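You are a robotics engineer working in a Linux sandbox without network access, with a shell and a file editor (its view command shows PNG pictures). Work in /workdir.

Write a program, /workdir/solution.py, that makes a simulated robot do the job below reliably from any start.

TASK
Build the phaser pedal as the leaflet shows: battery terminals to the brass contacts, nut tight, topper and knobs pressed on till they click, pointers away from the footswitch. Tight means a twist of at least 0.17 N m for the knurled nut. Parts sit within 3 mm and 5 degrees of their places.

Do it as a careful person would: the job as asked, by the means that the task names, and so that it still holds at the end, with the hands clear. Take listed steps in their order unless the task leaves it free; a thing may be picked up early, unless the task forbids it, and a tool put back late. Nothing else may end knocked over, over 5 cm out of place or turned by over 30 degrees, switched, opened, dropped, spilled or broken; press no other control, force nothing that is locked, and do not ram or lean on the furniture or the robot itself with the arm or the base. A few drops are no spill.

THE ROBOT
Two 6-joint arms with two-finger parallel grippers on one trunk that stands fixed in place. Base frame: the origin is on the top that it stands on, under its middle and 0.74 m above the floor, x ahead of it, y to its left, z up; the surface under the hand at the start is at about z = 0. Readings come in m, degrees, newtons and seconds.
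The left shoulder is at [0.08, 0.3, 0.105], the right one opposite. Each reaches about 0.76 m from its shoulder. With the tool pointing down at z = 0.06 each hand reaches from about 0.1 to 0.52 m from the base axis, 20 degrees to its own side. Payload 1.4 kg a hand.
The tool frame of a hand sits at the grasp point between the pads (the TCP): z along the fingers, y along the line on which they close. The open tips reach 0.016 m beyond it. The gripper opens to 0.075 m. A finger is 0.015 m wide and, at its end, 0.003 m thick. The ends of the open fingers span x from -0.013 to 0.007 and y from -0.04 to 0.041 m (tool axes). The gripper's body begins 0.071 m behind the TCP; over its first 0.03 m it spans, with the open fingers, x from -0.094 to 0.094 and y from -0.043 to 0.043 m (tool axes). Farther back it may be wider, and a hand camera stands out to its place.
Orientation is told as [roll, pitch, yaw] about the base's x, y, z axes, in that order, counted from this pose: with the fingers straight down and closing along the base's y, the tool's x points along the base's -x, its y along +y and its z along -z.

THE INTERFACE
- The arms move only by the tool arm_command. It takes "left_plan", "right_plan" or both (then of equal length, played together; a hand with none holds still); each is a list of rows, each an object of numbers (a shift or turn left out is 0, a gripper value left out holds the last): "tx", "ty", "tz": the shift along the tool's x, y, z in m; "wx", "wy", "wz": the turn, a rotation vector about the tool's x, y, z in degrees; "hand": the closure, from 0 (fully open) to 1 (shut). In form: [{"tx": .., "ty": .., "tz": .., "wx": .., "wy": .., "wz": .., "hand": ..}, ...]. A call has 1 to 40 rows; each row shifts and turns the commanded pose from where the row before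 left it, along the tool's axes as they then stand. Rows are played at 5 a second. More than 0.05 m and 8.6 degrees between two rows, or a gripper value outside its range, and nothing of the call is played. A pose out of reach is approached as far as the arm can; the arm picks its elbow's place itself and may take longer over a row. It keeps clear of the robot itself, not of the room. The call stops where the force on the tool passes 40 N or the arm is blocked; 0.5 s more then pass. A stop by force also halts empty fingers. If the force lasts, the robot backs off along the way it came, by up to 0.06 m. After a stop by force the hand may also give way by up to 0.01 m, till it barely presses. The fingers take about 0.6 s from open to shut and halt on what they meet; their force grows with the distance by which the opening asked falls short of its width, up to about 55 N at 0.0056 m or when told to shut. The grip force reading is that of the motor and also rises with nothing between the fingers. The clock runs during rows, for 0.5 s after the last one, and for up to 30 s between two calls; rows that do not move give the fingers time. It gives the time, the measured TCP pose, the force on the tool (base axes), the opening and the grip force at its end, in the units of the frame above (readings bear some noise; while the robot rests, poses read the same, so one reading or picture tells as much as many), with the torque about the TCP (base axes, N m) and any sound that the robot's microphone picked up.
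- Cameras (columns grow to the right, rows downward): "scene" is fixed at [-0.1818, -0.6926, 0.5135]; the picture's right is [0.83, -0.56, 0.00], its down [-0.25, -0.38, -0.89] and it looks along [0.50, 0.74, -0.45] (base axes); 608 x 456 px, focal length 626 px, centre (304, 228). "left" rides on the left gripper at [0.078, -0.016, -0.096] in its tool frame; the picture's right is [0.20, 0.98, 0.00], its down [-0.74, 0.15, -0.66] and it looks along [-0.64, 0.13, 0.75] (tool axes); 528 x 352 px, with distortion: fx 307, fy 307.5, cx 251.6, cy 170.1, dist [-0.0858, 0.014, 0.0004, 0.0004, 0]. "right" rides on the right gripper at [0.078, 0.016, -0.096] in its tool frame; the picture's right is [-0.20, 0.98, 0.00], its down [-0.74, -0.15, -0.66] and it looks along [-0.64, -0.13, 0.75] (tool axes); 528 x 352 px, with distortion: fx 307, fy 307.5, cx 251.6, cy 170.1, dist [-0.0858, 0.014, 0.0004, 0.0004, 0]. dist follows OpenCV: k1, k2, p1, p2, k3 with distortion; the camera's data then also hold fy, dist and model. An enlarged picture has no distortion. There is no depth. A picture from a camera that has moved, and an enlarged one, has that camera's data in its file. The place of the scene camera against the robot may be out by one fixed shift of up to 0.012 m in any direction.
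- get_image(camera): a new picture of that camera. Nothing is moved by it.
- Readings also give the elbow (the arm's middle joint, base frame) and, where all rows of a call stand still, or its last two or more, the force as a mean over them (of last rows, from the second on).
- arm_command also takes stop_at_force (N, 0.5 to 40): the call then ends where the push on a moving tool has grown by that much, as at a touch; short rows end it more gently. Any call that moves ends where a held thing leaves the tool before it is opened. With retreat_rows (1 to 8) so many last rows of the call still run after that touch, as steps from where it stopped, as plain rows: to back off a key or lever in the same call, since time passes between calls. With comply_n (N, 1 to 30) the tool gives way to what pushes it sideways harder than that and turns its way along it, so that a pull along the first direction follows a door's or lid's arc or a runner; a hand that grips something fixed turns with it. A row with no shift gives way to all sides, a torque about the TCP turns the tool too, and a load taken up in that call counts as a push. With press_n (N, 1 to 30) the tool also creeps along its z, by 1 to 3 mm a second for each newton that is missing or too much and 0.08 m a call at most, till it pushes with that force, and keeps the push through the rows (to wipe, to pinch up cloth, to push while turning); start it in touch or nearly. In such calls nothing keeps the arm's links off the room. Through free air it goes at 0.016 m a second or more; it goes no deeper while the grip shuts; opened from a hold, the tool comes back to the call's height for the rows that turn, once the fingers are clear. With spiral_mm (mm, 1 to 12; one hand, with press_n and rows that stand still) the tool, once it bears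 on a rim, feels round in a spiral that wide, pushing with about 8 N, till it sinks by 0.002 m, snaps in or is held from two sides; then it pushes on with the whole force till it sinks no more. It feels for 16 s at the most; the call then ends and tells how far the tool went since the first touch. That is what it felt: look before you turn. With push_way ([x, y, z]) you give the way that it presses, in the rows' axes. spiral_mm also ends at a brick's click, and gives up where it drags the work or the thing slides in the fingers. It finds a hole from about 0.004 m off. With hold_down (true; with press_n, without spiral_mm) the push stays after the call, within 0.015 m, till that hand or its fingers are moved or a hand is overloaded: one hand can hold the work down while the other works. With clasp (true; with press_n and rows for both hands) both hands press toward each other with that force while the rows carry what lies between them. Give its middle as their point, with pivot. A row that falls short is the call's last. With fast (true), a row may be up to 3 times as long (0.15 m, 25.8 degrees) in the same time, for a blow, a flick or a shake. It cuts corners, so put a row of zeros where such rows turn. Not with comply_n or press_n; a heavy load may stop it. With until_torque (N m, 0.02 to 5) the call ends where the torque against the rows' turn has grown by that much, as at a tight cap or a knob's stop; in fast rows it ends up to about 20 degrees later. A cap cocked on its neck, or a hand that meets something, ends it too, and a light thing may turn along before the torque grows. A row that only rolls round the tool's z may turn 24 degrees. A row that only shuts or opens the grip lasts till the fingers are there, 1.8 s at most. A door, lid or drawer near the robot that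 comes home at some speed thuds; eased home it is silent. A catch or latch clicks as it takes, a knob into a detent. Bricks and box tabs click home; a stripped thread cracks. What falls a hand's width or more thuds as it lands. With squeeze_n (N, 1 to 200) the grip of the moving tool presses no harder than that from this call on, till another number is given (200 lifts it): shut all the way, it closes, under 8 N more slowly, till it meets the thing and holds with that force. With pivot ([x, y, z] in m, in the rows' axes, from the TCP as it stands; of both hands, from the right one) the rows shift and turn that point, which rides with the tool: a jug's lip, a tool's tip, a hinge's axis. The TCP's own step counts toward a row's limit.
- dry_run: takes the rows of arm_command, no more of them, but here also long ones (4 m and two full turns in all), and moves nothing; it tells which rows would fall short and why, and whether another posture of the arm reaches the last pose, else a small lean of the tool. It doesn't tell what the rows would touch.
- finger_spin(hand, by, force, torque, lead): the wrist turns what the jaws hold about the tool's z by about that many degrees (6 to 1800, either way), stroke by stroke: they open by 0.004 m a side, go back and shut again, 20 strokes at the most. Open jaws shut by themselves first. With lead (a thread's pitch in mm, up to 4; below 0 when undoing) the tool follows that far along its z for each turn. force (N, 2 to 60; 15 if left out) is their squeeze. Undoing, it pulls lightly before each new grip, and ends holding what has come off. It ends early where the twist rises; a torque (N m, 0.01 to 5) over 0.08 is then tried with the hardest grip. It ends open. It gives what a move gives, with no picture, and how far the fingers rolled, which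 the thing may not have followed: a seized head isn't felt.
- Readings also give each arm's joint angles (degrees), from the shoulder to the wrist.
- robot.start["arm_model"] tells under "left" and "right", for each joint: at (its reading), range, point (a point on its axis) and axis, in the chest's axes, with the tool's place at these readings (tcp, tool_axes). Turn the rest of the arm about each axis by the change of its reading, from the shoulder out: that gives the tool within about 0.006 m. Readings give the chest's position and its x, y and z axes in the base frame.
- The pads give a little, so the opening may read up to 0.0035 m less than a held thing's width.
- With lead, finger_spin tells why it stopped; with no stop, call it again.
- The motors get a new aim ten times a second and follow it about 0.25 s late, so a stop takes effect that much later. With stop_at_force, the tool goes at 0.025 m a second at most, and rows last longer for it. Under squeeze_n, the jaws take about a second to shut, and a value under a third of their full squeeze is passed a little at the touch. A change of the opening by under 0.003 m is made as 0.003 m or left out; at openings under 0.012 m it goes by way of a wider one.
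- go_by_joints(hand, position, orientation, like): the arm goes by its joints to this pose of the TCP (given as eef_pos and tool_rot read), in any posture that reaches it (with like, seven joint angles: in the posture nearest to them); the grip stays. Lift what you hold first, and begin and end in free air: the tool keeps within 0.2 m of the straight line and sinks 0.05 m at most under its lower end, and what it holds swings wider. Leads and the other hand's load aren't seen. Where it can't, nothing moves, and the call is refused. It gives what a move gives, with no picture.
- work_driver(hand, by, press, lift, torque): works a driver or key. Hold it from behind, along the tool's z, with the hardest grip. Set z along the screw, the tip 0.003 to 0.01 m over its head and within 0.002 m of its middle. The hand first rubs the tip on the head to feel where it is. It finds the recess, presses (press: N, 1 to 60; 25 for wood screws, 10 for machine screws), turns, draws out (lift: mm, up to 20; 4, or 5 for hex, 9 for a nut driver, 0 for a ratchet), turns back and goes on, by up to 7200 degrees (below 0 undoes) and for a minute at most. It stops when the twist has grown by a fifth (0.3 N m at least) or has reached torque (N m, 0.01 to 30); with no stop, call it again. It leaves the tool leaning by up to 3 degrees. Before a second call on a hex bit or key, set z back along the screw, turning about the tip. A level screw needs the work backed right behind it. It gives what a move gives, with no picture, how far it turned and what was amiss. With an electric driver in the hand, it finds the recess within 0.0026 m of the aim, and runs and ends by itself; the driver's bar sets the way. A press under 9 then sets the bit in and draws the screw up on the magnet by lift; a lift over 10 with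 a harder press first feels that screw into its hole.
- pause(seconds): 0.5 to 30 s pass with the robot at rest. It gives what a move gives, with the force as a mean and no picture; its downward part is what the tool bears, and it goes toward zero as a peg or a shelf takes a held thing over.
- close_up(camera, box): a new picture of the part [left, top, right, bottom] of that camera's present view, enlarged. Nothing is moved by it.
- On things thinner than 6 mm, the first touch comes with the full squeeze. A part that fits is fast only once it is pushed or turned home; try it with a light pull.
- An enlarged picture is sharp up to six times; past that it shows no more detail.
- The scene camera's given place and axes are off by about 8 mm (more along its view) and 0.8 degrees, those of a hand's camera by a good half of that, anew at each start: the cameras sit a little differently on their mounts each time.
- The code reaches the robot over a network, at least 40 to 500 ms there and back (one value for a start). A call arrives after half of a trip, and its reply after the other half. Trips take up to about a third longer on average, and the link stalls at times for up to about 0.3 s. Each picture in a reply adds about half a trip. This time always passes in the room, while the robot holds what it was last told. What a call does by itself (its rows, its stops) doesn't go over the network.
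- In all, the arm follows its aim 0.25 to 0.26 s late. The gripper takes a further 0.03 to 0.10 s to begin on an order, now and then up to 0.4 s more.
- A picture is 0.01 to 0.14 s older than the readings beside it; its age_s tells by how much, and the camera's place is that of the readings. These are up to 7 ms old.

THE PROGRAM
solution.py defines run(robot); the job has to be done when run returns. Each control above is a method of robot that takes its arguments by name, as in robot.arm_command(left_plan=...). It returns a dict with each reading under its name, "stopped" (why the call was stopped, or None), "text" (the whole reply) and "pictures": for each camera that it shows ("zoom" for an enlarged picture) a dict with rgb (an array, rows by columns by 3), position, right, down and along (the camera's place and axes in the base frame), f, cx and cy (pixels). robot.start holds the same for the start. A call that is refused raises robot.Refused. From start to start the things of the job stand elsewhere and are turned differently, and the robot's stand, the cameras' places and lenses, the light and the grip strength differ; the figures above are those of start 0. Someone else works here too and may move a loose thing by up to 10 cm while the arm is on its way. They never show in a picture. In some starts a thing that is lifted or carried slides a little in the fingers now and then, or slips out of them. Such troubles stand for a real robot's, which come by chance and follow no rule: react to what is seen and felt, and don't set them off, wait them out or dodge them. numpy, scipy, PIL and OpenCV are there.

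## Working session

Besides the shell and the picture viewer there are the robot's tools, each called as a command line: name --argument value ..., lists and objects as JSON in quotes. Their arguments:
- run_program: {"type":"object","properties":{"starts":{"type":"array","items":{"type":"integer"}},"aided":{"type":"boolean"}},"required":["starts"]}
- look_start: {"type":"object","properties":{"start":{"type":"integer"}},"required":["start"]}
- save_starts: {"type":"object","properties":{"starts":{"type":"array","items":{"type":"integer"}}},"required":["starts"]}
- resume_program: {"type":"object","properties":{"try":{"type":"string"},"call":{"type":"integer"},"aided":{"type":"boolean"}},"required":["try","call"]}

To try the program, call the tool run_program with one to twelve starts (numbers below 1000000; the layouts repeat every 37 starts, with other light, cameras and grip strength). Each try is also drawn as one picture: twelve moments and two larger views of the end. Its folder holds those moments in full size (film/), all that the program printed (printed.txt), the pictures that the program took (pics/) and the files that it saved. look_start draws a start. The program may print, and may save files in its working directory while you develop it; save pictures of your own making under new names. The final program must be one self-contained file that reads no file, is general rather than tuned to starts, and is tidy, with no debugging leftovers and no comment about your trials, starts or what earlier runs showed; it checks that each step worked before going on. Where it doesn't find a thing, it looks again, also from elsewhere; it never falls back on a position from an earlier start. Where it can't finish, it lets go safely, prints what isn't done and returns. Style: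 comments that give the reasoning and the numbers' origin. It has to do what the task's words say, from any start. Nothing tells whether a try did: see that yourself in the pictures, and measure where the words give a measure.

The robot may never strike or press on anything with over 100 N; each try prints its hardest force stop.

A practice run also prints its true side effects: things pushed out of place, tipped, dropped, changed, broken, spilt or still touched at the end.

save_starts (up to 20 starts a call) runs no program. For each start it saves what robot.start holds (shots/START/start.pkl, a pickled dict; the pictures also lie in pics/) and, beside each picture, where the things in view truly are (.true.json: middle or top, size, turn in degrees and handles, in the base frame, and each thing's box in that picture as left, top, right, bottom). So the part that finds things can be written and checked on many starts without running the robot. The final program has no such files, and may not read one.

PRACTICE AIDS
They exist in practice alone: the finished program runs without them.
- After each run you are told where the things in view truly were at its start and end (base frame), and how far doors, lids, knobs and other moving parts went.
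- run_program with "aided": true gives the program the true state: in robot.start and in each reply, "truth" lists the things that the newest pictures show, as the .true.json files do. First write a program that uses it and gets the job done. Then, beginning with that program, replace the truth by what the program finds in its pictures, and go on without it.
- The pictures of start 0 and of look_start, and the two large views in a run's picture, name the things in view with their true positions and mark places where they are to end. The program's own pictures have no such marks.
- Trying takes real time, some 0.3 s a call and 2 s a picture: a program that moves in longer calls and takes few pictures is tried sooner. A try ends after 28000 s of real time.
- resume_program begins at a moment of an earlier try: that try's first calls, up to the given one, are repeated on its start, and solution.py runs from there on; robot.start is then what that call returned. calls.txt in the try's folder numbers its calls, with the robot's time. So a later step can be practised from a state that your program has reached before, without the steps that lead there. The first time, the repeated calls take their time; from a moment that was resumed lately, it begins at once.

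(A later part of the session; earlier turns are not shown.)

```bash
cd /workdir && cat src/c_belief.py src/d_parts.py
```

```text
from a_geom import *


# ---------------------------------------------------------------------------------------------
# What is believed about the arms, the cameras and the things: one Kalman filter for all of it.
# Since the errors are tied together, a part's place as seen from a hand is known much better
# than the place of either, and every picture also calibrates the arm that took it.
# ---------------------------------------------------------------------------------------------

class Belief:
    def __init__(self):
        self.cov = np.zeros((0, 0))
        self.owners = []

    def claim(self, spread, correct):
        """Adds six unknowns with these standard deviations; correct(step) applies a change to them."""
        slot = slice(len(self.cov), len(self.cov) + 6)
        self.cov = np.pad(self.cov, (0, 6))
        self.owners.append((slot, correct))
        self.fade(slot, 0, spread)
        return slot

    def fade(self, slot, kept, spread):
        """Keeps a share of what is known of six unknowns and adds fresh doubt."""
        self.cov[slot] *= kept
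        self.cov[:, slot] *= kept
        self.cov[slot, slot] += np.diag(np.square(spread))

    def learn(self, rates, sureness, miss):
        """Takes in a fitted pose. miss() is the step still wanting to it, sureness the fit's information."""
        tied = self.cov @ rates.T
        doubt = rates @ tied
        for _ in range(3):      # repeated, because turns of a few degrees are not quite linear
            step = tied @ np.linalg.solve(doubt + 1e-9 * np.eye(len(doubt)), miss())
            for slot, correct in self.owners:
                correct(step[slot])
        self.cov -= tied @ np.linalg.solve(np.eye(len(doubt)) + sureness @ doubt, sureness) @ tied.T
        self.cov = (self.cov + self.cov.T) / 2


def lever(arm):
    """How a step of a body shows at a point that lies by arm from its origin."""
    out = np.eye(6)
    out[:3, 3:] = np.radians(np.cross(np.eye(3), arm)).T
    return out


class Uncertain:
    """Something with a pose(), and with rates() that tell how this changes with each unknown of the belief."""

    def rates_from(self, other):
        """The rates of its pose as another sees it."""
        return self.rates() - lever(self.pose()[:3, 3] - other.pose()[:3, 3]) @ other.rates()

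    def doubt_from(self, other):
        rates = self.rates_from(other)
        return rates @ self.belief.cov @ rates.T


class Frame(Uncertain):
    """Something that stands free or rides on a parent."""

    def __init__(self, belief, parent, local, spread):
        self.belief, self.parent, self.local = belief, parent, local
        self.slot = belief.claim(spread, self.correct)

    def correct(self, step):
        self.local = nudge(self.local, step)

    def pose(self):
        return self.local if self.parent is None else self.parent.pose() @ self.local

    def rates(self):
        if self.parent is None:
            out = np.zeros((6, len(self.belief.cov)))
            out[:, self.slot] = np.eye(6)
            return out
        on = self.parent.pose()
        out = lever(on[:3, :3] @ self.local[:3, 3]) @ self.parent.rates()
        out[:, self.slot] += np.kron(np.eye(2), on[:3, :3])
        return out

    def put(self, parent, local, spread):
        """Starts afresh from a new pose."""
        self.parent, self.local = parent, local
        self.belief.fade(self.slot, 0, spread)

    def hand_to(self, parent, spread):
        """Stays where it is, give or take the spread, but rides on another parent from now on."""
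        before, now = self.rates(), self.pose()
        self.parent, self.local = parent, now if parent is None else inv(parent.pose()) @ now
        after = self.rates()
        own = after[:, self.slot].copy()
        after[:, self.slot] = 0
        change = np.eye(len(self.belief.cov))
        change[self.slot] = own.T @ (before - after)
        self.belief.cov = change @ self.belief.cov @ change.T
        self.loosen(spread)

    def loosen(self, spread):
        self.belief.fade(self.slot, 1, spread)

    def pin(self, axes, miss, spread):
        """Takes in that on these of its six axes the pose is off by miss, give or take the spread."""
        doubt = self.belief.cov[self.slot, self.slot][np.ix_(axes, axes)]
        noise = np.diag(np.square(spread))
        goal = doubt @ np.linalg.solve(doubt + noise, miss)
        start = self.local
        rates = np.eye(len(self.belief.cov))[self.slot][axes]
        self.belief.learn(rates, np.linalg.inv(noise), lambda: goal - gap(self.local, start)[axes])
from dataclasses import dataclass
from functools import lru_cache
from a_geom import *


# ---------------------------------------------------------------------------------------------
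# The kit. Sizes are measured from enlarged pictures of the parts. Each part's origin is the
# middle of its underside; x runs from the footswitch to the knobs and y to the left of that.
# ---------------------------------------------------------------------------------------------

PLATE = 5.5                                     # the base plate's top, on which jacks, battery and shell stand
JACK_SEATS = [(28.0, -14.2), (28.0, 14.2)]
BATTERY_SEAT = (-19.0, 0.0)
STANDOFFS, STANDOFF_TOP, PIN_TOP = (3.0, 60.0), 25.6, 32.5
BOARD_X = 31.5
FOOTSWITCH_X, BUSHING_TOP, PLUNGER_TOP = -49.0, 57.3, 66.0
POTS = [(19.0, 0.0), (46.0, 14.0), (46.0, -14.0)]      # MIX, SPEED, DEPTH
SHAFT_TOP = 59.6
SHELL_HEIGHT = 42.0


def add_pocket(shape, x, y, half_x, half_y, top, wall=2.06, bevel=1.12):
    outer = [rect(x - half_x, x + half_x, y - half_y, y + half_y, z) for z in (PLATE, top)]
    inner = [rect(x - half_x + wall, x + half_x - wall, y - half_y + wall, y + half_y - wall, z)
             for z in (PLATE, top - bevel)]
    for outline, weight in zip(outer + inner, (0.7, 1, 0.5, 1)):
        shape.loop(outline, weight)
    for k in range(4):
        shape.solid(*[outline[[k, (k + 1) % 4]] for outline in outer + inner])


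def base_shape():
    shape = Shape()
    shape.box(-74.8, 74.8, -31.8, 31.8, 0, PLATE, (0.3, 0, 1))
    for x, y in JACK_SEATS:
        add_pocket(shape, x, y, 10.33, 11.34, 10.47)
    add_pocket(shape, *BATTERY_SEAT, 15.53, 25.58, 11.44)
    for side in (-1, 1):
        x = BATTERY_SEAT[0] + side * 6.53
        shape.box(x - 3, x + 3, -24.9, -23.9, 11, 17.4, (0, 1, 1))
        for y in (-22.5, 22.5):
            x = side * 65.5
            shape.box(x - 3.07, x + 3.07, y - 3.07, y + 3.07, PLATE, 19.4)
            shape.prism(rect(x - 3.07, x + 3.07, y - 3.07, y + 3.07, 19.4),
                        rect(x - 1.1, x + 1.1, y - 1.1, y + 1.1, 21.5), (0, 0.5, 0.5))
    for x in STANDOFFS:
        shape.prism(ring(x, 0, PLATE, 4.18, 6), ring(x, 0, 24.3, 4.18, 6))
        shape.solid(ring(x, 0, 24.3, 4.18, 6), ring(x, 0, STANDOFF_TOP, 3.3, 6))
        shape.post(x, 0, STANDOFF_TOP, PIN_TOP - 1.5, 1.83, (0, 1, 0))
    x = FOOTSWITCH_X
    shape.box(x - 8.27, x + 8.27, -8.67, 8.67, PLATE, 42.5)
    shape.post(x, 0, 42.5, 55.4, 5.97, (1, 1, 0.5))
    shape.solid(ring(x, 0, 55.4, 5.97), ring(x, 0, BUSHING_TOP, 4.9))
    shape.post(x, 0, BUSHING_TOP, 64.1, 4.0, (0.5, 1, 0.5))
    shape.prism(ring(x, 0, 64.1, 4.0), ring(x, 0, 65.4, 3.03), (0, 0, 1))
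    return shape


def jack_shape():
    shape, nose = Shape(), Shape()
    shape.box(-8, 8, -9, 9, 0, 19.5)
    nose.post(0, 0, 0, 8.7, 5)
    nose.loop(ring(0, 0, 8.7, 3))
    return shape.add(nose, pose((0, -9, 10.2), roll=90))


def battery_shape():
    shape = Shape()
    shape.box(-12.8, 12.8, -21.1, 22.5, 0, 16.3)
    shape.loop([[-12.8, -11.4, 0], [-12.8, -11.4, 16.3], [12.8, -11.4, 16.3], [12.8, -11.4, 0]], closed=False)
    return shape


def board_shape():
    shape = Shape()
    shape.box(-34, 34, -23, 23, 0, 1.6, (0.5, 0, 1))
    for x in STANDOFFS:
        shape.loop(ring(x - BOARD_X, 0, 1.6, 2.69, 16))
    for x, y in POTS:
        x -= BOARD_X
        shape.post(x, y, 1.6, 9.8, 7.8)
        shape.prism(ring(x, y, 9.8, 7.8), ring(x, y, 11.2, 6.83), (0, 0, 0.7))
        shape.post(x, y, 11.2, 22.3, 4.23)
        shape.post(x, y, 22.3, 33, 3, (0.5, 1, 0.5))
        shape.prism(ring(x, y, 33, 3), ring(x, y, 34, 2), (0, 0, 0.7))
    shape.box(-27.1, -9.3, 12.1, 19.9, 1.6, 5.6)
    return shape


def shell_shape():
    shape = Shape()
    shape.box(-72, 72, -29.1, 29.1, 0, SHELL_HEIGHT)
    shape.loop(ring(FOOTSWITCH_X, 0, SHELL_HEIGHT, 6.57))
    for x, y in POTS:
        shape.loop(ring(x, y, SHELL_HEIGHT, 4.96))
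    for y in (-29.1, 29.1):
        shape.loop([[21.6, y, 0], [21.6, y, 17.3], [34.3, y, 17.3], [34.3, y, 0]], closed=False)
    return shape


def nut_shape():
    shape = Shape()
    shape.prism(ring(0, 0, 0, 12.63, 12), ring(0, 0, 9, 12.63, 12), (1, 0.3, 1))
    shape.loop(ring(0, 0, 9, 6.38))
    return shape


def topper_shape():
    shape = Shape()
    shape.post(0, 0, 0, 12, 10)
    shape.solid(ring(0, 0, 12, 10), ring(0, 0, 13.5, 6))
    return shape


def knob_shape():
    shape = Shape()
    shape.post(0, 0, 0, 16, 8)
    shape.prism(ring(0, 0, 16, 8), ring(0, 0, 17, 7), (0, 0, 0.7))
    shape.loop(rect(0.85, 7.5, -1, 1, 17.1), 2)
    return shape


def gripper_shape(opening):
    return shaped_gripper(round(float(opening), 1))


@lru_cache(maxsize=16)
def shaped_gripper(opening):
    """The two fingers, which flare away from the camera, and the body behind them (tool axes)."""
    levels = [rect(-3.4, 7.6, -0.45, 1.54, 16), rect(-27.6, 8.0, 0.37, 6.42, -12.9),
              rect(-45.4, 9.4, 1.0, 14.76, -35), rect(-59.8, 9.5, 1.48, 21.29, -52)]
    finger, shape = Shape(), Shape()
    for k in range(3):
        finger.prism(levels[k], levels[k + 1], (k == 0, 1, 0))
    finger.solid(levels[3], rect(-94, 12, 1.5, 26, -71))
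    for side in (-1, 1):
        shape.add(finger, np.diag([1, side, 1, 1]) @ pose((0, opening / 2, 0)))
    shape.solid(rect(-94, 20, -43, 43, -71), rect(-94, 20, -43, 43, -160))
    return shape


@dataclass
class Kind:
    """What is known beforehand of one kind of part."""
    shape: Shape
    colour: tuple           # log red/green, log blue/green and log green, as Picture.log has them
    mark: tuple             # a point at which that colour shows
    patch: float            # about how wide the colour is there
    dark: tuple = ()        # a point that is darker than that colour, and tells which way round it is
    period: float = 360     # the turn after which it looks the same; 0 where it is round
    pointer: int = 0        # 1 where it has a light pointer, -1 where a dark one
    tray: float = 6.0       # the height of its underside on its tray
    width: float = 0.0      # across the faces by which it is held
    hold: tuple = ()        # where the fingertips go
    across: float = 0.0     # the heading of the hand that holds it
    entry: float = 0.0      # how far above its seat it first meets the pedal
    play: float = 0.5       # how far off it may be there


BASE = Kind(base_shape(), (-0.26, 0.46, 4.3), (FOOTSWITCH_X, 0, 25), 18, tray=0.0)
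JACK = Kind(jack_shape(), (0.07, -0.09, 4.15), (0, 0, 15), 16,
            width=16, hold=(0, 0, 9), across=90, entry=5.0, play=0.4)
BATTERY = Kind(battery_shape(), (0.39, -0.84, 4.9), (0, 5, 12), 26, dark=(0, -16, 16.5),
               width=44.2, hold=(0, 0.7, 11), entry=6.0, play=0.5)
BOARD = Kind(board_shape(), (-0.38, -0.43, 4.6), (0, 0, 1.6), 46, tray=15.0,
             width=46, hold=(13, 0, -3.5), entry=PIN_TOP - STANDOFF_TOP, play=0.7)
SHELL = Kind(shell_shape(), (0.32, 0.47, 4.25), (0, 0, 36), 80, dark=(FOOTSWITCH_X, 0, SHELL_HEIGHT),
             width=58.2, hold=(0, 0, 16), entry=23.0, play=0.7)
NUT = Kind(nut_shape(), (0.30, -0.68, 4.3), (0, 0, 7), 22, period=30,
           width=24.4, hold=(0, 0, 1.8), across=15, entry=10.0, play=0.6)
TOPPER = Kind(topper_shape(), (0.24, -1.15, 5.05), (0, 0, 12), 18, period=0,
              width=20, hold=(0, 0, 3), entry=9.0, play=0.5)
KNOB = dict(shape=knob_shape(), mark=(0, 0, 17), patch=14, period=0, width=16, hold=(0, 0, 5), entry=10.0, play=0.5)
BLACK_KNOB = Kind(colour=(0.07, -0.10, 4.05), pointer=1, **KNOB)
CREAM_KNOB = Kind(colour=(0.12, -0.22, 5.15), pointer=-1, **KNOB)
RED_KNOB = Kind(colour=(0.98, -0.15, 4.15), pointer=1, **KNOB)
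```

```bash
cd /workdir && cat src/e_arm.py
```

```text
from b_edges import *
from c_belief import *


# ---------------------------------------------------------------------------------------------
# The arms.
# ---------------------------------------------------------------------------------------------

class Trouble(Exception):
    """A step could not be done."""


def camera_pose(data):
    out = pose(1000 * np.array(data["position"]))
    out[:3, :3] = Rotation.from_matrix(np.c_[data["right"], data["down"], data["along"]]).as_matrix()
    return out


WIDEST = 75.0       # the gripper's opening
TIP = 16.0          # how far the fingertips reach beyond the TCP


class Arm(Uncertain):
    """One arm. Its true pose is its reading, corrected by six joint offsets and by the momentary slack."""

    JOINTS = [0, 1, 3, 4, 5, 6]     # the third of the seven readings is not a joint
    # Friction lets each joint rest about this far (degrees) behind its aim, either way.
    PLAY = np.array([0.13, 0.25, 0.25, 0.22, 0.20, 0.15])
    # What constant offsets leave unexplained: backlash and bending, which change as the arm moves.
    SLACK = np.array([0.9, 0.9, 0.9, 0.25, 0.25, 0.25])

    def __init__(self, robot, belief, side):
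        self.robot, self.belief, self.side = robot, belief, side
        self.sign = 1 if side == "left" else -1
        start = robot.start
        model, chest = start["arm_model"][side], 1000 * np.array(start["chest position"])
        self.zero = np.array(model["at"])[self.JOINTS]
        self.range = np.array(model["range"])[self.JOINTS]
        self.points = chest + 1000 * np.array(model["point"])[self.JOINTS]
        axes = np.array(model["axis"])[self.JOINTS]
        self.axes = axes / np.linalg.norm(axes, axis=1, keepdims=True)
        self.home = pose(chest + 1000 * np.array(model["tcp"]))
        self.home[:3, :3] = Rotation.from_matrix(np.array(model["tool_axes"]).T).as_matrix()

        # The tool is said to lie 2 to 6 degrees from its reading: about 2 degrees a joint.
        self.offsets, self.slack = np.zeros(6), np.zeros(6)
        self.offset_slot = belief.claim(np.full(6, 2.0), self.correct_offsets)
        self.slack_slot = belief.claim(self.SLACK, self.correct_slack)
        self.q = self.zero
        self.take(start)
        self.aim = self.q
        self.lag = np.zeros(6)      # where in its play each joint rests
        self.load = None

        self.lens = start["pictures"][side]
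        self.told_mount = inv(self.chain(self.q)[0]) @ camera_pose(self.lens)
        self.camera = Frame(belief, self, self.told_mount, [6, 6, 6, 0.6, 0.6, 0.6])

    def correct_offsets(self, step):
        self.offsets = self.offsets + step

    def correct_slack(self, step):
        self.slack = self.slack + step

    def chain(self, q):
        """The tool's pose at these joint angles, and how it moves per degree of each joint."""
        link, points, axes = np.eye(4), [], []
        for point, axis, angle in zip(self.points, self.axes, np.radians(q - self.zero)):
            points.append(apply(link, point))
            axes.append(link[:3, :3] @ axis)
            turn = np.eye(4)
            turn[:3, :3] = cv2.Rodrigues(axis * angle)[0]
            turn[:3, 3] = point - turn[:3, :3] @ point
            link = link @ turn
        tool = link @ self.home
        return tool, np.c_[np.radians(np.cross(axes, tool[:3, 3] - points)), axes].T

    def solve(self, tool, q):
        """The joint angles near q that give this pose, and how far they miss it."""
        for _ in range(40):
            now, rates = self.chain(q)
            miss = gap(tool, now)
            if norm(miss) < 1e-3:
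                break
            step = np.linalg.solve(rates.T @ rates + 1e-3 * np.eye(6), rates.T @ miss)
            q = q + step * min(1, 20 / np.abs(step).max())
        return wrap(q), norm(miss)

    def pose(self):
        return nudge(self.chain(self.q + self.offsets)[0], self.slack)

    def rates(self):
        out = np.zeros((6, len(self.belief.cov)))
        out[:, self.offset_slot] = self.chain(self.q + self.offsets)[1]
        out[:, self.slack_slot] = np.eye(6)
        return out

    def joints_for(self, tool):
        """The joint readings at which the tool truly has this pose; None where it is out of reach."""
        # The search starts from the rest posture, swung toward the goal with the wrist rolled to suit.
        way = tool[:2, 3] - self.points[0, :2]
        swing = -np.degrees(np.arctan2(way[1], way[0]))
        guess = np.r_[swing, self.zero[1:5], wrap(yaw_of(tool) + swing)]
        q, miss = self.solve(nudge(tool, -self.slack), guess)
        q = q - self.offsets
        inside = np.all((q > self.range[:, 0] + 1.5) & (q < self.range[:, 1] - 1.5))
        return q if miss < 0.1 and inside else None

    def reaches(self, *tools):
        return all(self.joints_for(tool) is not None for tool in tools)

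    def note(self, read, guess):
        """Takes in a reading of the tool's pose. The farther the arm has moved, the less holds of its slack."""
        q = self.solve(read, guess)[0]
        kept = np.exp(-np.abs(q - self.q).sum() / 150)
        self.slack = self.slack * kept
        self.belief.fade(self.slack_slot, kept, self.SLACK * np.sqrt(1 - kept ** 2))
        self.q = q

    def take(self, reply):
        roll, pitch, yaw = reply[self.side + "_tool_rot"]
        self.note(hand_pose(1000 * np.array(reply[self.side + "_eef_pos"]), yaw, pitch, roll),
                  np.array(reply[self.side + "_joint angles"])[self.JOINTS])
        self.opening = 1000 * reply[self.side + "_gripper_width"]
        self.force = np.array(reply[self.side + "_force"])

    def span(self):
        """The true gap between the fingers; on a load the pads give, and it reads less."""
        return self.opening if self.load is None else max(self.opening, self.load.kind.width)

    def box_round(self, points, margin):
        """The box of the camera's view that holds these points with a margin (mm) round them."""
        lens, size = self.lens, np.array(self.lens["rgb"].shape[1::-1])
        local = apply(inv(self.camera.pose()), points)
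        if local[:, 2].min() < 30:
            return None
        flat = np.clip(local[:, :2] / local[:, 2:], -1.3, 1.3)
        flat = flat * (1 + lens["dist"][0] * (flat ** 2).sum(1, keepdims=True))
        pixels = lens["f"] * flat + (lens["cx"], lens["cy"])
        wanted = np.ptp(pixels, axis=0) + 2 * margin * lens["f"] / local[:, 2].mean()
        half = size / 2 * np.clip((wanted / size).max(), 1 / 5.5, 1)       # sharp up to six times
        middle = np.clip((pixels.min(0) + pixels.max(0)) / 2, half, size - half)
        return np.r_[middle - half, middle + half]

    def picture(self, box=None):
        """The hand camera's view, or a box of it, without distortion."""
        height, width = self.lens["rgb"].shape[:2]
        box = [0, 0, width, height] if box is None else [int(round(v)) for v in box]
        data = self.robot.close_up(camera=self.side, box=box)["pictures"]["zoom"]
        self.note(camera_pose(data) @ inv(self.told_mount), self.q)
        return Picture(data, self.camera)

    def play(self, path, opening=None, **options):
        """Plays one row for each set of joint aims."""
        rows, last = [], self.chain(self.aim)[0]
        for q in path:
            now = self.chain(q)[0]
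            step = inv(last) @ now
            turn = Rotation.from_matrix(step[:3, :3]).as_rotvec(degrees=True)
            rows.append(dict(zip(("tx", "ty", "tz", "wx", "wy", "wz"), map(float, np.r_[step[:3, 3] / 1000, turn]))))
            last = now
        if opening is not None:
            rows[0]["hand"] = float(np.clip(1 - opening / WIDEST, 0, 1))
        was = self.q
        reply = self.robot.arm_command(**{self.side + "_plan": rows}, **options)
        self.take(reply)
        self.lag = np.clip(self.lag + (path[-1] - self.aim) - (self.q - was), -self.PLAY, self.PLAY)
        self.aim = path[-1]
        if reply["stopped"] or "out of reach" in reply["text"]:
            self.resume()
        return reply

    def resume(self):
        """After a stop, or a move that the robot steered itself, the aim is where the arm stands."""
        self.aim, self.lag = self.q, np.zeros(6)

    def route(self, tools, pace):
        """Joint aims, one a row, through these true poses at no more than pace (mm a row)."""
        path, begin, last, bias = [], self.pose(), self.q, self.aim - self.q
        for tool in tools:
            end = self.joints_for(tool)
            if end is None:
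                raise Trouble(f"the {self.side} hand cannot reach {tool[:3, 3].round()}")
            step = gap(tool, begin)
            # A row may turn by 8.6 degrees; the eased middle of a leg is 1.4 times as fast as its mean.
            turn = max(norm(step[3:]), np.abs(end - last).max())
            count = max(2, int(np.ceil(1.4 * max(norm(step[:3]) / pace, turn / 7.0))))
            share = np.cumsum(np.minimum(np.sin(np.pi * (np.arange(count) + 0.5) / count), 0.7))
            # The aim leads each joint by its play, in the direction in which that joint has to go.
            lead = self.aim - self.q - self.lag + self.PLAY * np.clip((end - last) / 0.15, -1, 1) \
                + self.lag * np.clip(1 - np.abs(end - last) / 0.15, 0, 1)
            for part in share / share[-1]:
                q = last + part * (end - last)
                if norm(step[3:]) < 10:     # without much of a turn the tool keeps to a straight line
                    q = self.solve(nudge(nudge(begin, part * step), -self.slack), q + self.offsets)[0] - self.offsets
                path.append(q + bias + (lead - bias) * min(1, 2 * part))
            begin, last, bias = tool, end, lead
        return path

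    def go(self, *tools, pace=35.0, opening=None, rest=0, **options):
        """Moves through these true poses, then rests for some rows."""
        path = self.route(tools, pace)
        path += path[-1:] * rest
        for first in range(0, len(path), 40):
            reply = self.play(path[first:first + 40], opening, **options)
            if reply["stopped"]:
                break
        return reply

    def grip(self, opening, **options):
        return self.play([self.aim], opening, **options)
```

```bash
cd /workdir && cat src/f_eyes.py; cat build.py; cat solution.py | tail -80
```

```text
from d_parts import *
from e_arm import *


# ---------------------------------------------------------------------------------------------
# Seeing: a shape is slid over a picture till it locks on, then fitted in all six freedoms.
# ---------------------------------------------------------------------------------------------

def pixel_rates(picture, camera, at, points):
    """How these points of a thing move in the picture (N x 2 x 6) with each step of its pose."""
    arms = points @ at[:3, :3].T
    local = apply(inv(camera), arms + at[:3, 3])
    slope = np.stack([camera[:3, k] - local[:, k, None] / local[:, 2:] * camera[:3, 2] for k in (0, 1)], 1)
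    slope *= picture.f / local[:, 2, None, None]
    return np.concatenate([slope, np.radians(np.cross(arms[:, None], slope))], 2)


class Sighting:
    """One thing in one picture, expected at a pose with a doubt (6 x 6) as the camera sees it."""

    def __init__(self, picture, shape, expected, doubt, screens):
        self.picture, self.shape, self.screens = picture, shape, screens
        self.camera = picture.camera.pose()
        self.expected, self.doubt, self.at = expected, doubt + 1e-6 * np.eye(6), expected
        self.rough, self.match, self.length, self.whole = -1.0, 0.0, 0.0, 1.0

    def outline(self, spacing=4.0):
        return Outline(self.picture, self.camera, self.shape, self.at, self.screens, spacing)

    def surprise(self):
        step = gap(self.at, self.expected)
        return step @ np.linalg.solve(self.doubt, step)

    def lock(self, most=40):
        """Tries all likely shifts in the picture, for a few likely changes of size and turn."""
        outline = self.outline(5.0)
        if len(outline.points) < 8:
            return self
        some = slice(None, None, 1 + len(outline.points) // 160)
        pixels, weights, normals = outline.pixels[some], outline.weights[some], outline.normals[some]
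        rates = pixel_rates(self.picture, self.camera, self.at, outline.points[some])
        shift = rates.mean(0)
        shift_doubt = shift @ self.doubt @ shift.T
        to_step = self.doubt @ shift.T @ np.linalg.inv(shift_doubt)

        # The ways in which the outline may still change once its shift is given, largest first.
        values, vectors = np.linalg.eigh(self.doubt - to_step @ shift @ self.doubt)
        root = vectors * np.sqrt(np.maximum(values, 0))
        across = np.einsum("nk,nkj->nj", normals, rates) @ root
        _, sizes, ways = np.linalg.svd(across / np.sqrt(len(across)), full_matrices=False)
        # The edge maps forgive 2 pixels, so changes are tried 3 pixels apart.
        grids = [np.arange(-n, n + 1) * 3 / max(size, 1e-6) for size in sizes[:3] for n in [min(int(0.9 * size), 5)]]
        changes = np.stack(np.meshgrid(*grids), -1).reshape(-1, 3)
        changes = changes[np.argsort((changes ** 2).sum(1))[:most]]

        here = shift @ gap(self.at, self.expected)
        reach = np.clip(np.ceil(3.5 * np.sqrt(np.diag(shift_doubt)) / 2), 2, MARGIN).astype(int)
        shifts = 2.0 * np.stack(np.meshgrid(*[np.arange(-n, n + 1) for n in reach]), -1)
        unlikely = np.einsum("...i,ij,...j", shifts + here, np.linalg.inv(shift_doubt), shifts + here)
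        maps = self.picture.edge_maps()
        turns = np.round(np.arctan2(normals[:, 1], normals[:, 0]) / np.pi * 8).astype(int) % 8
        best, share = -np.inf, min(1.0, 2 * outline.length(self.picture) / outline.whole) ** 0.5
        for change in changes:
            step = root @ ways[:3].T @ change
            corners = np.clip(np.round((pixels + rates @ step - 0.5) / 2), 0, self.picture.size // 2 - 1)
            score = np.zeros(unlikely.shape, np.float32)
            for (u, v), turn, weight in zip(corners.astype(int) + MARGIN - reach, turns, weights / weights.sum()):
                score += np.float32(weight) * maps[turn, v:v + len(score), u:u + score.shape[1]]
            # A tenth more of the outline on edges outweighs a pose that is three deviations off.
            score = score * share - (unlikely + change @ change) / 90
            spot = np.unravel_index(score.argmax(), score.shape)
            if score[spot] > best:
                best, best_step = score[spot], step + to_step @ shifts[spot]
        self.rough, self.at = float(best), nudge(self.at, best_step)
        return self

    def fit(self, spreads=(2.5, 1.5, 1.0)):
        """Draws the outline onto the nearest edges, heeding nearer ones (pixels) each round."""
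        picture, firmness = self.picture, np.linalg.inv(self.doubt)
        for spread in spreads:
            outline = self.outline()
            if len(outline.points) < 8:
                self.match = self.length = 0.0
                return self
            scale = outline.depth / picture.f       # millimetres a pixel
            spread = np.maximum(spread, 0.15 / scale)
            outline.find_edges(picture, int(np.ceil(2.5 * spread.max())))
            # An edge is good to a third of a pixel and a tenth of a millimetre, and errs alike along 5 mm.
            worth = np.minimum(4 * scale / 5, 1) / (0.35 ** 2 + (0.1 / scale) ** 2)
            for _ in range(4):
                miss, weight = outline.match(picture.project(self.camera, apply(self.at, outline.points))[0], spread)
                rates = np.einsum("nk,nkj->nj", outline.normals,
                                  pixel_rates(picture, self.camera, self.at, outline.points))
                self.sureness = rates.T @ (rates * (weight * worth)[:, None])
                pull = rates.T @ (weight * worth * miss) + firmness @ gap(self.expected, self.at)
                self.at = nudge(self.at, np.linalg.solve(self.sureness + firmness, pull))
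        self.match = weight.sum() / outline.weights.sum()       # the share of the outline that lies on edges
        self.length, self.whole = outline.length(picture), outline.whole
        return self


class Thing(Frame):
    """A part of the kit. It rides on nothing, on a hand or on the pedal's base."""

    def __init__(self, belief, name, kind, seat=None):
        super().__init__(belief, None, np.eye(4), np.ones(6))
        self.name, self.kind, self.seat = name, kind, seat
        self.found = self.done = False

    def stand(self, at, spread, turn_spread):
        """Starts afresh, upright at about this place and heading: on its tray, or perhaps on the table."""
        tray = self.kind.tray
        self.put(None, pose((*at[:2, 3], 0.8 * tray), yaw_of(at)),
                 [spread, spread, 0.3 + 0.4 * tray, 0.15, 0.15, turn_spread])


def likeness(logs, colour):
    """From 0 to 1, how like a colour these are. The spreads cover colour casts, and shadows in brightness."""
    values = np.stack([logs[..., 0] - logs[..., 1], logs[..., 2] - logs[..., 1], logs[..., 1]], -1)
    return np.exp(-0.5 * (((values - colour) / (0.13, 0.17, 0.45)) ** 2).sum(-1)).astype(np.float32)


class Eyes:
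    """Finds things in the hand cameras' pictures and keeps the belief up to date with them."""

    GOOD_MATCH = 0.58       # a right fit has 0.7 to 0.85 of its outline on edges, a wrong one 0.2 to 0.5

    def __init__(self, belief, arms, things):
        self.belief, self.arms, self.things = belief, arms, things

    def screens(self, thing):
        """All that may hide a thing. The fingers are taken a little larger, as their shape is known less well."""
        return [(gripper_shape(arm.span()), arm.pose(), 0.8) for arm in self.arms] + \
               [(other.kind.shape, other.pose(), 0.15) for other in self.things if other.found and other is not thing]

    def learn(self, frame, camera, sighting, trust=1.0):
        """Hands a fit to the belief. A distance that is told from a size is no better than that size: 0.1 mm."""
        ray = sighting.at[:3, 3] - sighting.camera[:3, 3]
        flaws = np.diag([0.03, 0.03, 0.03, 0.1, 0.1, 0.1]) ** 2
        flaws[:3, :3] += np.outer(ray, ray) * (0.001 + 0.1 / np.ptp(sighting.shape.corners(), axis=0).max()) ** 2
        firmness = np.linalg.inv(sighting.doubt)
        soften = trust * np.linalg.inv(np.eye(6) + sighting.sureness @ flaws)
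        pull = (sighting.sureness + firmness) @ gap(sighting.at, sighting.expected)
        sureness = soften @ sighting.sureness
        seen = inv(sighting.camera) @ nudge(sighting.expected, np.linalg.solve(sureness + firmness, soften @ pull))
        self.belief.learn(frame.rates_from(camera), sureness, lambda: gap(camera.pose() @ seen, frame.pose()))

    def see_fingers(self, arm, picture):
        """The empty fingers show how the camera sits on its hand."""
        sighting = Sighting(picture, gripper_shape(arm.opening), arm.pose(), arm.doubt_from(arm.camera), [])
        if sighting.lock().fit().match > self.GOOD_MATCH:
            self.learn(arm, arm.camera, sighting, trust=0.1)
        trace(f"   fingers {arm.side} {sighting.match:.2f} s{sighting.surprise():.0f} {gap(arm.camera.local, arm.told_mount)}")  #DEV

    def see(self, picture, thing, moved=None):
        """Whether the picture shows a thing where it is believed to be, or within the spread moved of that.
        None where too little of that place is in view to tell."""
        doubt = thing.doubt_from(picture.camera) + (0 if moved is None else np.diag(np.square(moved)))
        sighting = Sighting(picture, thing.kind.shape, thing.pose(), doubt, self.screens(thing))
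        outline = sighting.outline()
        # A small piece will do to follow a thing, but could lock on to something else from farther off.
        vague = np.sqrt(np.trace(doubt[:3, :3])) > 5
        if outline.length(picture) < max(30, (0.4 if vague else 0.08) * outline.whole):
            return None
        if vague:
            sighting.lock()
        sighting.lock().fit()
        good = sighting.match > self.GOOD_MATCH and sighting.surprise() < 60
        trace(f"   see {thing.name} {picture.camera.parent.side[0]}{picture.number} {sighting.rough:.2f}/{sighting.match:.2f} s{sighting.surprise():.0f} len {sighting.length:.0f} d{gap(sighting.at, sighting.expected)}{'' if good else ' FAILED'}", picture, sighting)  #DEV
        if good:
            if moved is not None:
                thing.loosen(moved)
            self.learn(thing, picture.camera, sighting)
        return good

    def follow(self, picture, thing):
        """As see, but allows for a thing that has been shoved, or has slid in the fingers."""
        seen = self.see(picture, thing)
        if seen is False:
            seen = bool(self.see(picture, thing, [5, 5, 0, 0, 0, 4] if thing.parent is None else [3, 3, 3, 5, 5, 5]))
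        return seen

    def look(self, arm, *things, round_about=None):
        """Takes a picture, enlarged on some points or else on the first thing, and follows the things in it."""
        if round_about is None:
            round_about = apply(things[0].pose(), things[0].kind.shape.corners())
        margin = 6 + 2 * np.sqrt(np.trace(things[0].doubt_from(arm.camera)[:3, :3]))
        picture = arm.picture(arm.box_round(round_about, margin))
        return [self.follow(picture, thing) for thing in things]

    def spots(self, picture, thing, screens):
        """The places, likeliest first, where the picture has a patch of a thing's colour within the arms' reach."""
        kind, camera = thing.kind, picture.camera.pose()
        height = kind.tray + kind.mark[2]
        pixels = np.stack(np.meshgrid(*[np.arange(0, n, 2) for n in picture.size]), -1)
        rays = np.dstack([(pixels - picture.centre) / picture.f, np.ones(pixels.shape[:2])]) @ camera[:3, :3].T
        depth = (height - camera[2, 3]) / np.minimum(rays[..., 2], -1e-3)
        places = camera[:3, 3] + rays * depth[..., None]
        free = (places[..., 0] > 80) & (places[..., 0] < 480) & (np.abs(places[..., 1]) < 430)
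        for shape, at, _ in screens[:len(self.arms)]:
            free[free] = ~shape.hides(apply(inv(at), camera[:3, 3]), apply(inv(at), places[free]), 1.0)
        if not free.any():
            return
        like = likeness(picture.log[::2, ::2], kind.colour) * free
        wide = kind.patch * picture.f / np.median(depth[free]) / 2
        score = cv2.GaussianBlur(like, (0, 0), wide / 4) - 0.7 * cv2.GaussianBlur(like, (0, 0), wide)
        # Round things are quick to try, and a cream knob on its pale tray stands out little.
        for _ in range(6 if kind.period else 25):
            spot = np.unravel_index(score.argmax(), score.shape)
            if score[spot] < 0.07:
                return
            cv2.circle(score, spot[::-1], int(wide), 0, -1)
            if not any(other.found and other is not thing and norm(other.pose()[:2, 3] - places[spot][:2]) < 12
                       for other in self.things):
                yield places[spot]

    def pointer_turn(self, picture, kind, sighting):
        """By how much a knob's pointer is turned from its fitted pose; None where no such pointer shows."""
        points = np.stack([ring(0, 0, 17, radius, 120) for radius in (2.5, 3.5, 4.5, 5.5)])
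        light = sample(picture.log, picture.project(sighting.camera, apply(sighting.at, points))[0])[..., 1].mean(0)
        contrast = kind.pointer * (light - np.median(light))
        if contrast.max() < 0.2 or contrast.max() < -1.5 * contrast.min():
            return None
        weights = np.maximum(contrast - contrast.max() / 2, 0)
        return np.degrees(np.angle(weights @ np.exp(2j * np.pi * np.arange(120) / 120)))

    def coloured(self, picture, kind, sighting):
        """Whether a fitted thing has its colour over a fair share, and its dark place in view."""
        def logs(middle, reach):
            points = np.stack(np.meshgrid(*np.linspace(np.subtract(middle, reach), np.add(middle, reach), 5).T), -1)
            return sample(picture.log, picture.project(sighting.camera, apply(sighting.at, points.reshape(-1, 3)))[0])

        patch = logs(kind.mark, kind.patch / 3)
        if kind.dark:
            place = apply(sighting.at, [kind.dark])
            for shape, at, _ in sighting.screens:
                if shape.hides(apply(inv(at), sighting.camera[:3, 3]), apply(inv(at), place), 2.0)[0]:
                    return False
            if np.median(logs(kind.dark, 2)[:, 0]) > np.median(patch[:, 0]) - 0.35:
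                return False
        return np.quantile(likeness(patch, kind.colour), 0.75) > 0.25

    def guesses(self, picture, thing):
        """Fits of a thing, standing upright and turned any way, at the spots of its colour; the best first."""
        kind, screens, fits = thing.kind, self.screens(thing), []
        for place in self.spots(picture, thing, screens):
            tries = []
            for turn in np.arange(0, kind.period, 12) if kind.period else [0]:
                at = pose(place, turn) @ pose(-np.array(kind.mark))
                thing.stand(at, kind.patch / 3, 4)
                doubt = thing.doubt_from(picture.camera)
                tries.append(Sighting(picture, kind.shape, thing.pose(), doubt, screens).lock(most=9))
            # A part that is nearly alike when turned gives several peaks; each of them gets a fit.
            rough = np.array([sighting.rough for sighting in tries])
            fits += [tries[k] for k in np.nonzero(rough >= np.maximum(np.roll(rough, 1), np.roll(rough, -1)))[0]]
        good = []
        for sighting in sorted(fits, key=lambda s: -s.rough)[:7]:
            sighting.lock().fit()
            turn = self.pointer_turn(picture, kind, sighting) if kind.pointer else 0
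            if turn:
                sighting.at = sighting.expected = sighting.at @ pose(yaw=turn)
                sighting.fit()
            trace(f"     try {thing.name} {sighting.rough:.2f}/{sighting.match:.2f} {sighting.length / sighting.whole:.2f} {turn} {self.coloured(picture, kind, sighting)} {sighting.at[:3, 3]} {yaw_of(sighting.at):.0f}", level=2)  #DEV
            if (sighting.match > self.GOOD_MATCH and sighting.length > 0.7 * sighting.whole and turn is not None
                    and self.coloured(picture, kind, sighting)):
                good.append(sighting)
        return sorted(good, key=lambda s: -s.match - s.rough)

    def search(self, arm, picture, thing):
        """Looks for a thing anywhere in a picture. What seems to be it is made sure of in an enlargement."""
        thing.found, tried = False, []
        for guess in self.guesses(picture, thing):
            if len(tried) > 1 or any(norm(guess.at[:2, 3] - place) < 15 for place in tried):
                continue
            tried.append(guess.at[:2, 3])
            near = arm.picture(arm.box_round(apply(guess.at, thing.kind.shape.corners()), 12))
            for best in self.guesses(near, thing)[:1]:
                if best.match > self.GOOD_MATCH + 0.05 and best.rough > 0.25:
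                    thing.stand(best.at, 50, 10)
                    best.expected, best.doubt = thing.pose(), thing.doubt_from(arm.camera)
                    self.learn(thing, arm.camera, best.fit((1.5, 1.0)))
                    trace(f"   found {thing.name} {arm.side[0]}{near.number} {best.rough:.2f}/{best.match:.2f} at {thing.pose()[:3, 3]} {yaw_of(thing.pose()):.1f}", near, best)  #DEV
                    thing.found = True
                    return True
        return False
import re,sys
out=''
for f in sys.argv[1:]:
    s=open(f).read()
    s=re.sub(r'^from [a-z]_\w+ import \*\n','',s,flags=re.M)
    out+=s.strip('\n')+'\n\n\n'
open('/workdir/solution.py','w').write(out.rstrip('\n')+'\n')
        box = [0, 0, width, height] if box is None else [int(round(v)) for v in box]
        data = self.robot.close_up(camera=self.side, box=box)["pictures"]["zoom"]
        self.note(camera_pose(data) @ inv(self.told_mount), self.q)
        return Picture(data, self.camera)

    def play(self, path, opening=None, **options):
        """Plays one row for each set of joint aims."""
        rows, last = [], self.chain(self.aim)[0]
        for q in path:
            now = self.chain(q)[0]
            step = inv(last) @ now
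            turn = Rotation.from_matrix(step[:3, :3]).as_rotvec(degrees=True)
            rows.append(dict(zip(("tx", "ty", "tz", "wx", "wy", "wz"), map(float, np.r_[step[:3, 3] / 1000, turn]))))
            last = now
        if opening is not None:
            rows[0]["hand"] = float(np.clip(1 - opening / WIDEST, 0, 1))
        was = self.q
        reply = self.robot.arm_command(**{self.side + "_plan": rows}, **options)
        self.take(reply)
        self.lag = np.clip(self.lag + (path[-1] - self.aim) - (self.q - was), -self.PLAY, self.PLAY)
        self.aim = path[-1]
        if reply["stopped"] or "out of reach" in reply["text"]:
            self.resume()
        return reply

    def resume(self):
        """After a stop, or a move that the robot steered itself, the aim is where the arm stands."""
        self.aim, self.lag = self.q, np.zeros(6)

    def route(self, tools, pace):
        """Joint aims, one a row, through these true poses at no more than pace (mm a row)."""
        path, begin, last, bias = [], self.pose(), self.q, self.aim - self.q
        for tool in tools:
            end = self.joints_for(tool)
            if end is None:
                raise Trouble(f"the {self.side} hand cannot reach {tool[:3, 3].round()}")
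            step = gap(tool, begin)
            # A row may turn by 8.6 degrees; the eased middle of a leg is 1.4 times as fast as its mean.
            turn = max(norm(step[3:]), np.abs(end - last).max())
            count = max(2, int(np.ceil(1.4 * max(norm(step[:3]) / pace, turn / 7.0))))
            share = np.cumsum(np.minimum(np.sin(np.pi * (np.arange(count) + 0.5) / count), 0.7))
            # The aim leads each joint by its play, in the direction in which that joint has to go.
            lead = self.aim - self.q - self.lag + self.PLAY * np.clip((end - last) / 0.15, -1, 1) \
                + self.lag * np.clip(1 - np.abs(end - last) / 0.15, 0, 1)
            for part in share / share[-1]:
                q = last + part * (end - last)
                if norm(step[3:]) < 10:     # without much of a turn the tool keeps to a straight line
                    q = self.solve(nudge(nudge(begin, part * step), -self.slack), q + self.offsets)[0] - self.offsets
                path.append(q + bias + (lead - bias) * min(1, 2 * part))
            begin, last, bias = tool, end, lead
        return path

    def go(self, *tools, pace=35.0, opening=None, rest=0, **options):
        """Moves through these true poses, then rests for some rows."""
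        path = self.route(tools, pace)
        path += path[-1:] * rest
        for first in range(0, len(path), 40):
            reply = self.play(path[first:first + 40], opening, **options)
            if reply["stopped"]:
                break
        return reply

    def grip(self, opening, **options):
        return self.play([self.aim], opening, **options)


def run(robot):
    import pickle
    log=[];b=Belief()
    L,R=Arm(robot,b,'left'),Arm(robot,b,'right')
    def shot(a,tag,box=None):
        r=robot.close_up(camera=a.side,box=box or [0,0,528,352]);log.append((a.side,tag,r['pictures']['zoom'],r.get('truth'),a.q.copy(),a.opening))
    for a in (L,R):
        s=a.sign
        a.go(hand_pose((330,s*290,130)),hand_pose((180,s*215,155),0,-2),rest=1)
        shot(a,'A');shot(a,'A1',[90,0,400,207])
        a.go(hand_pose((200,s*60-30,145),-s*50,-3),rest=1)
        shot(a,'B')
        if s>0: a.go(hand_pose((200,s*215,170),0,-8))
    pickle.dump((robot.start,log),open('log.pkl','wb'))
```

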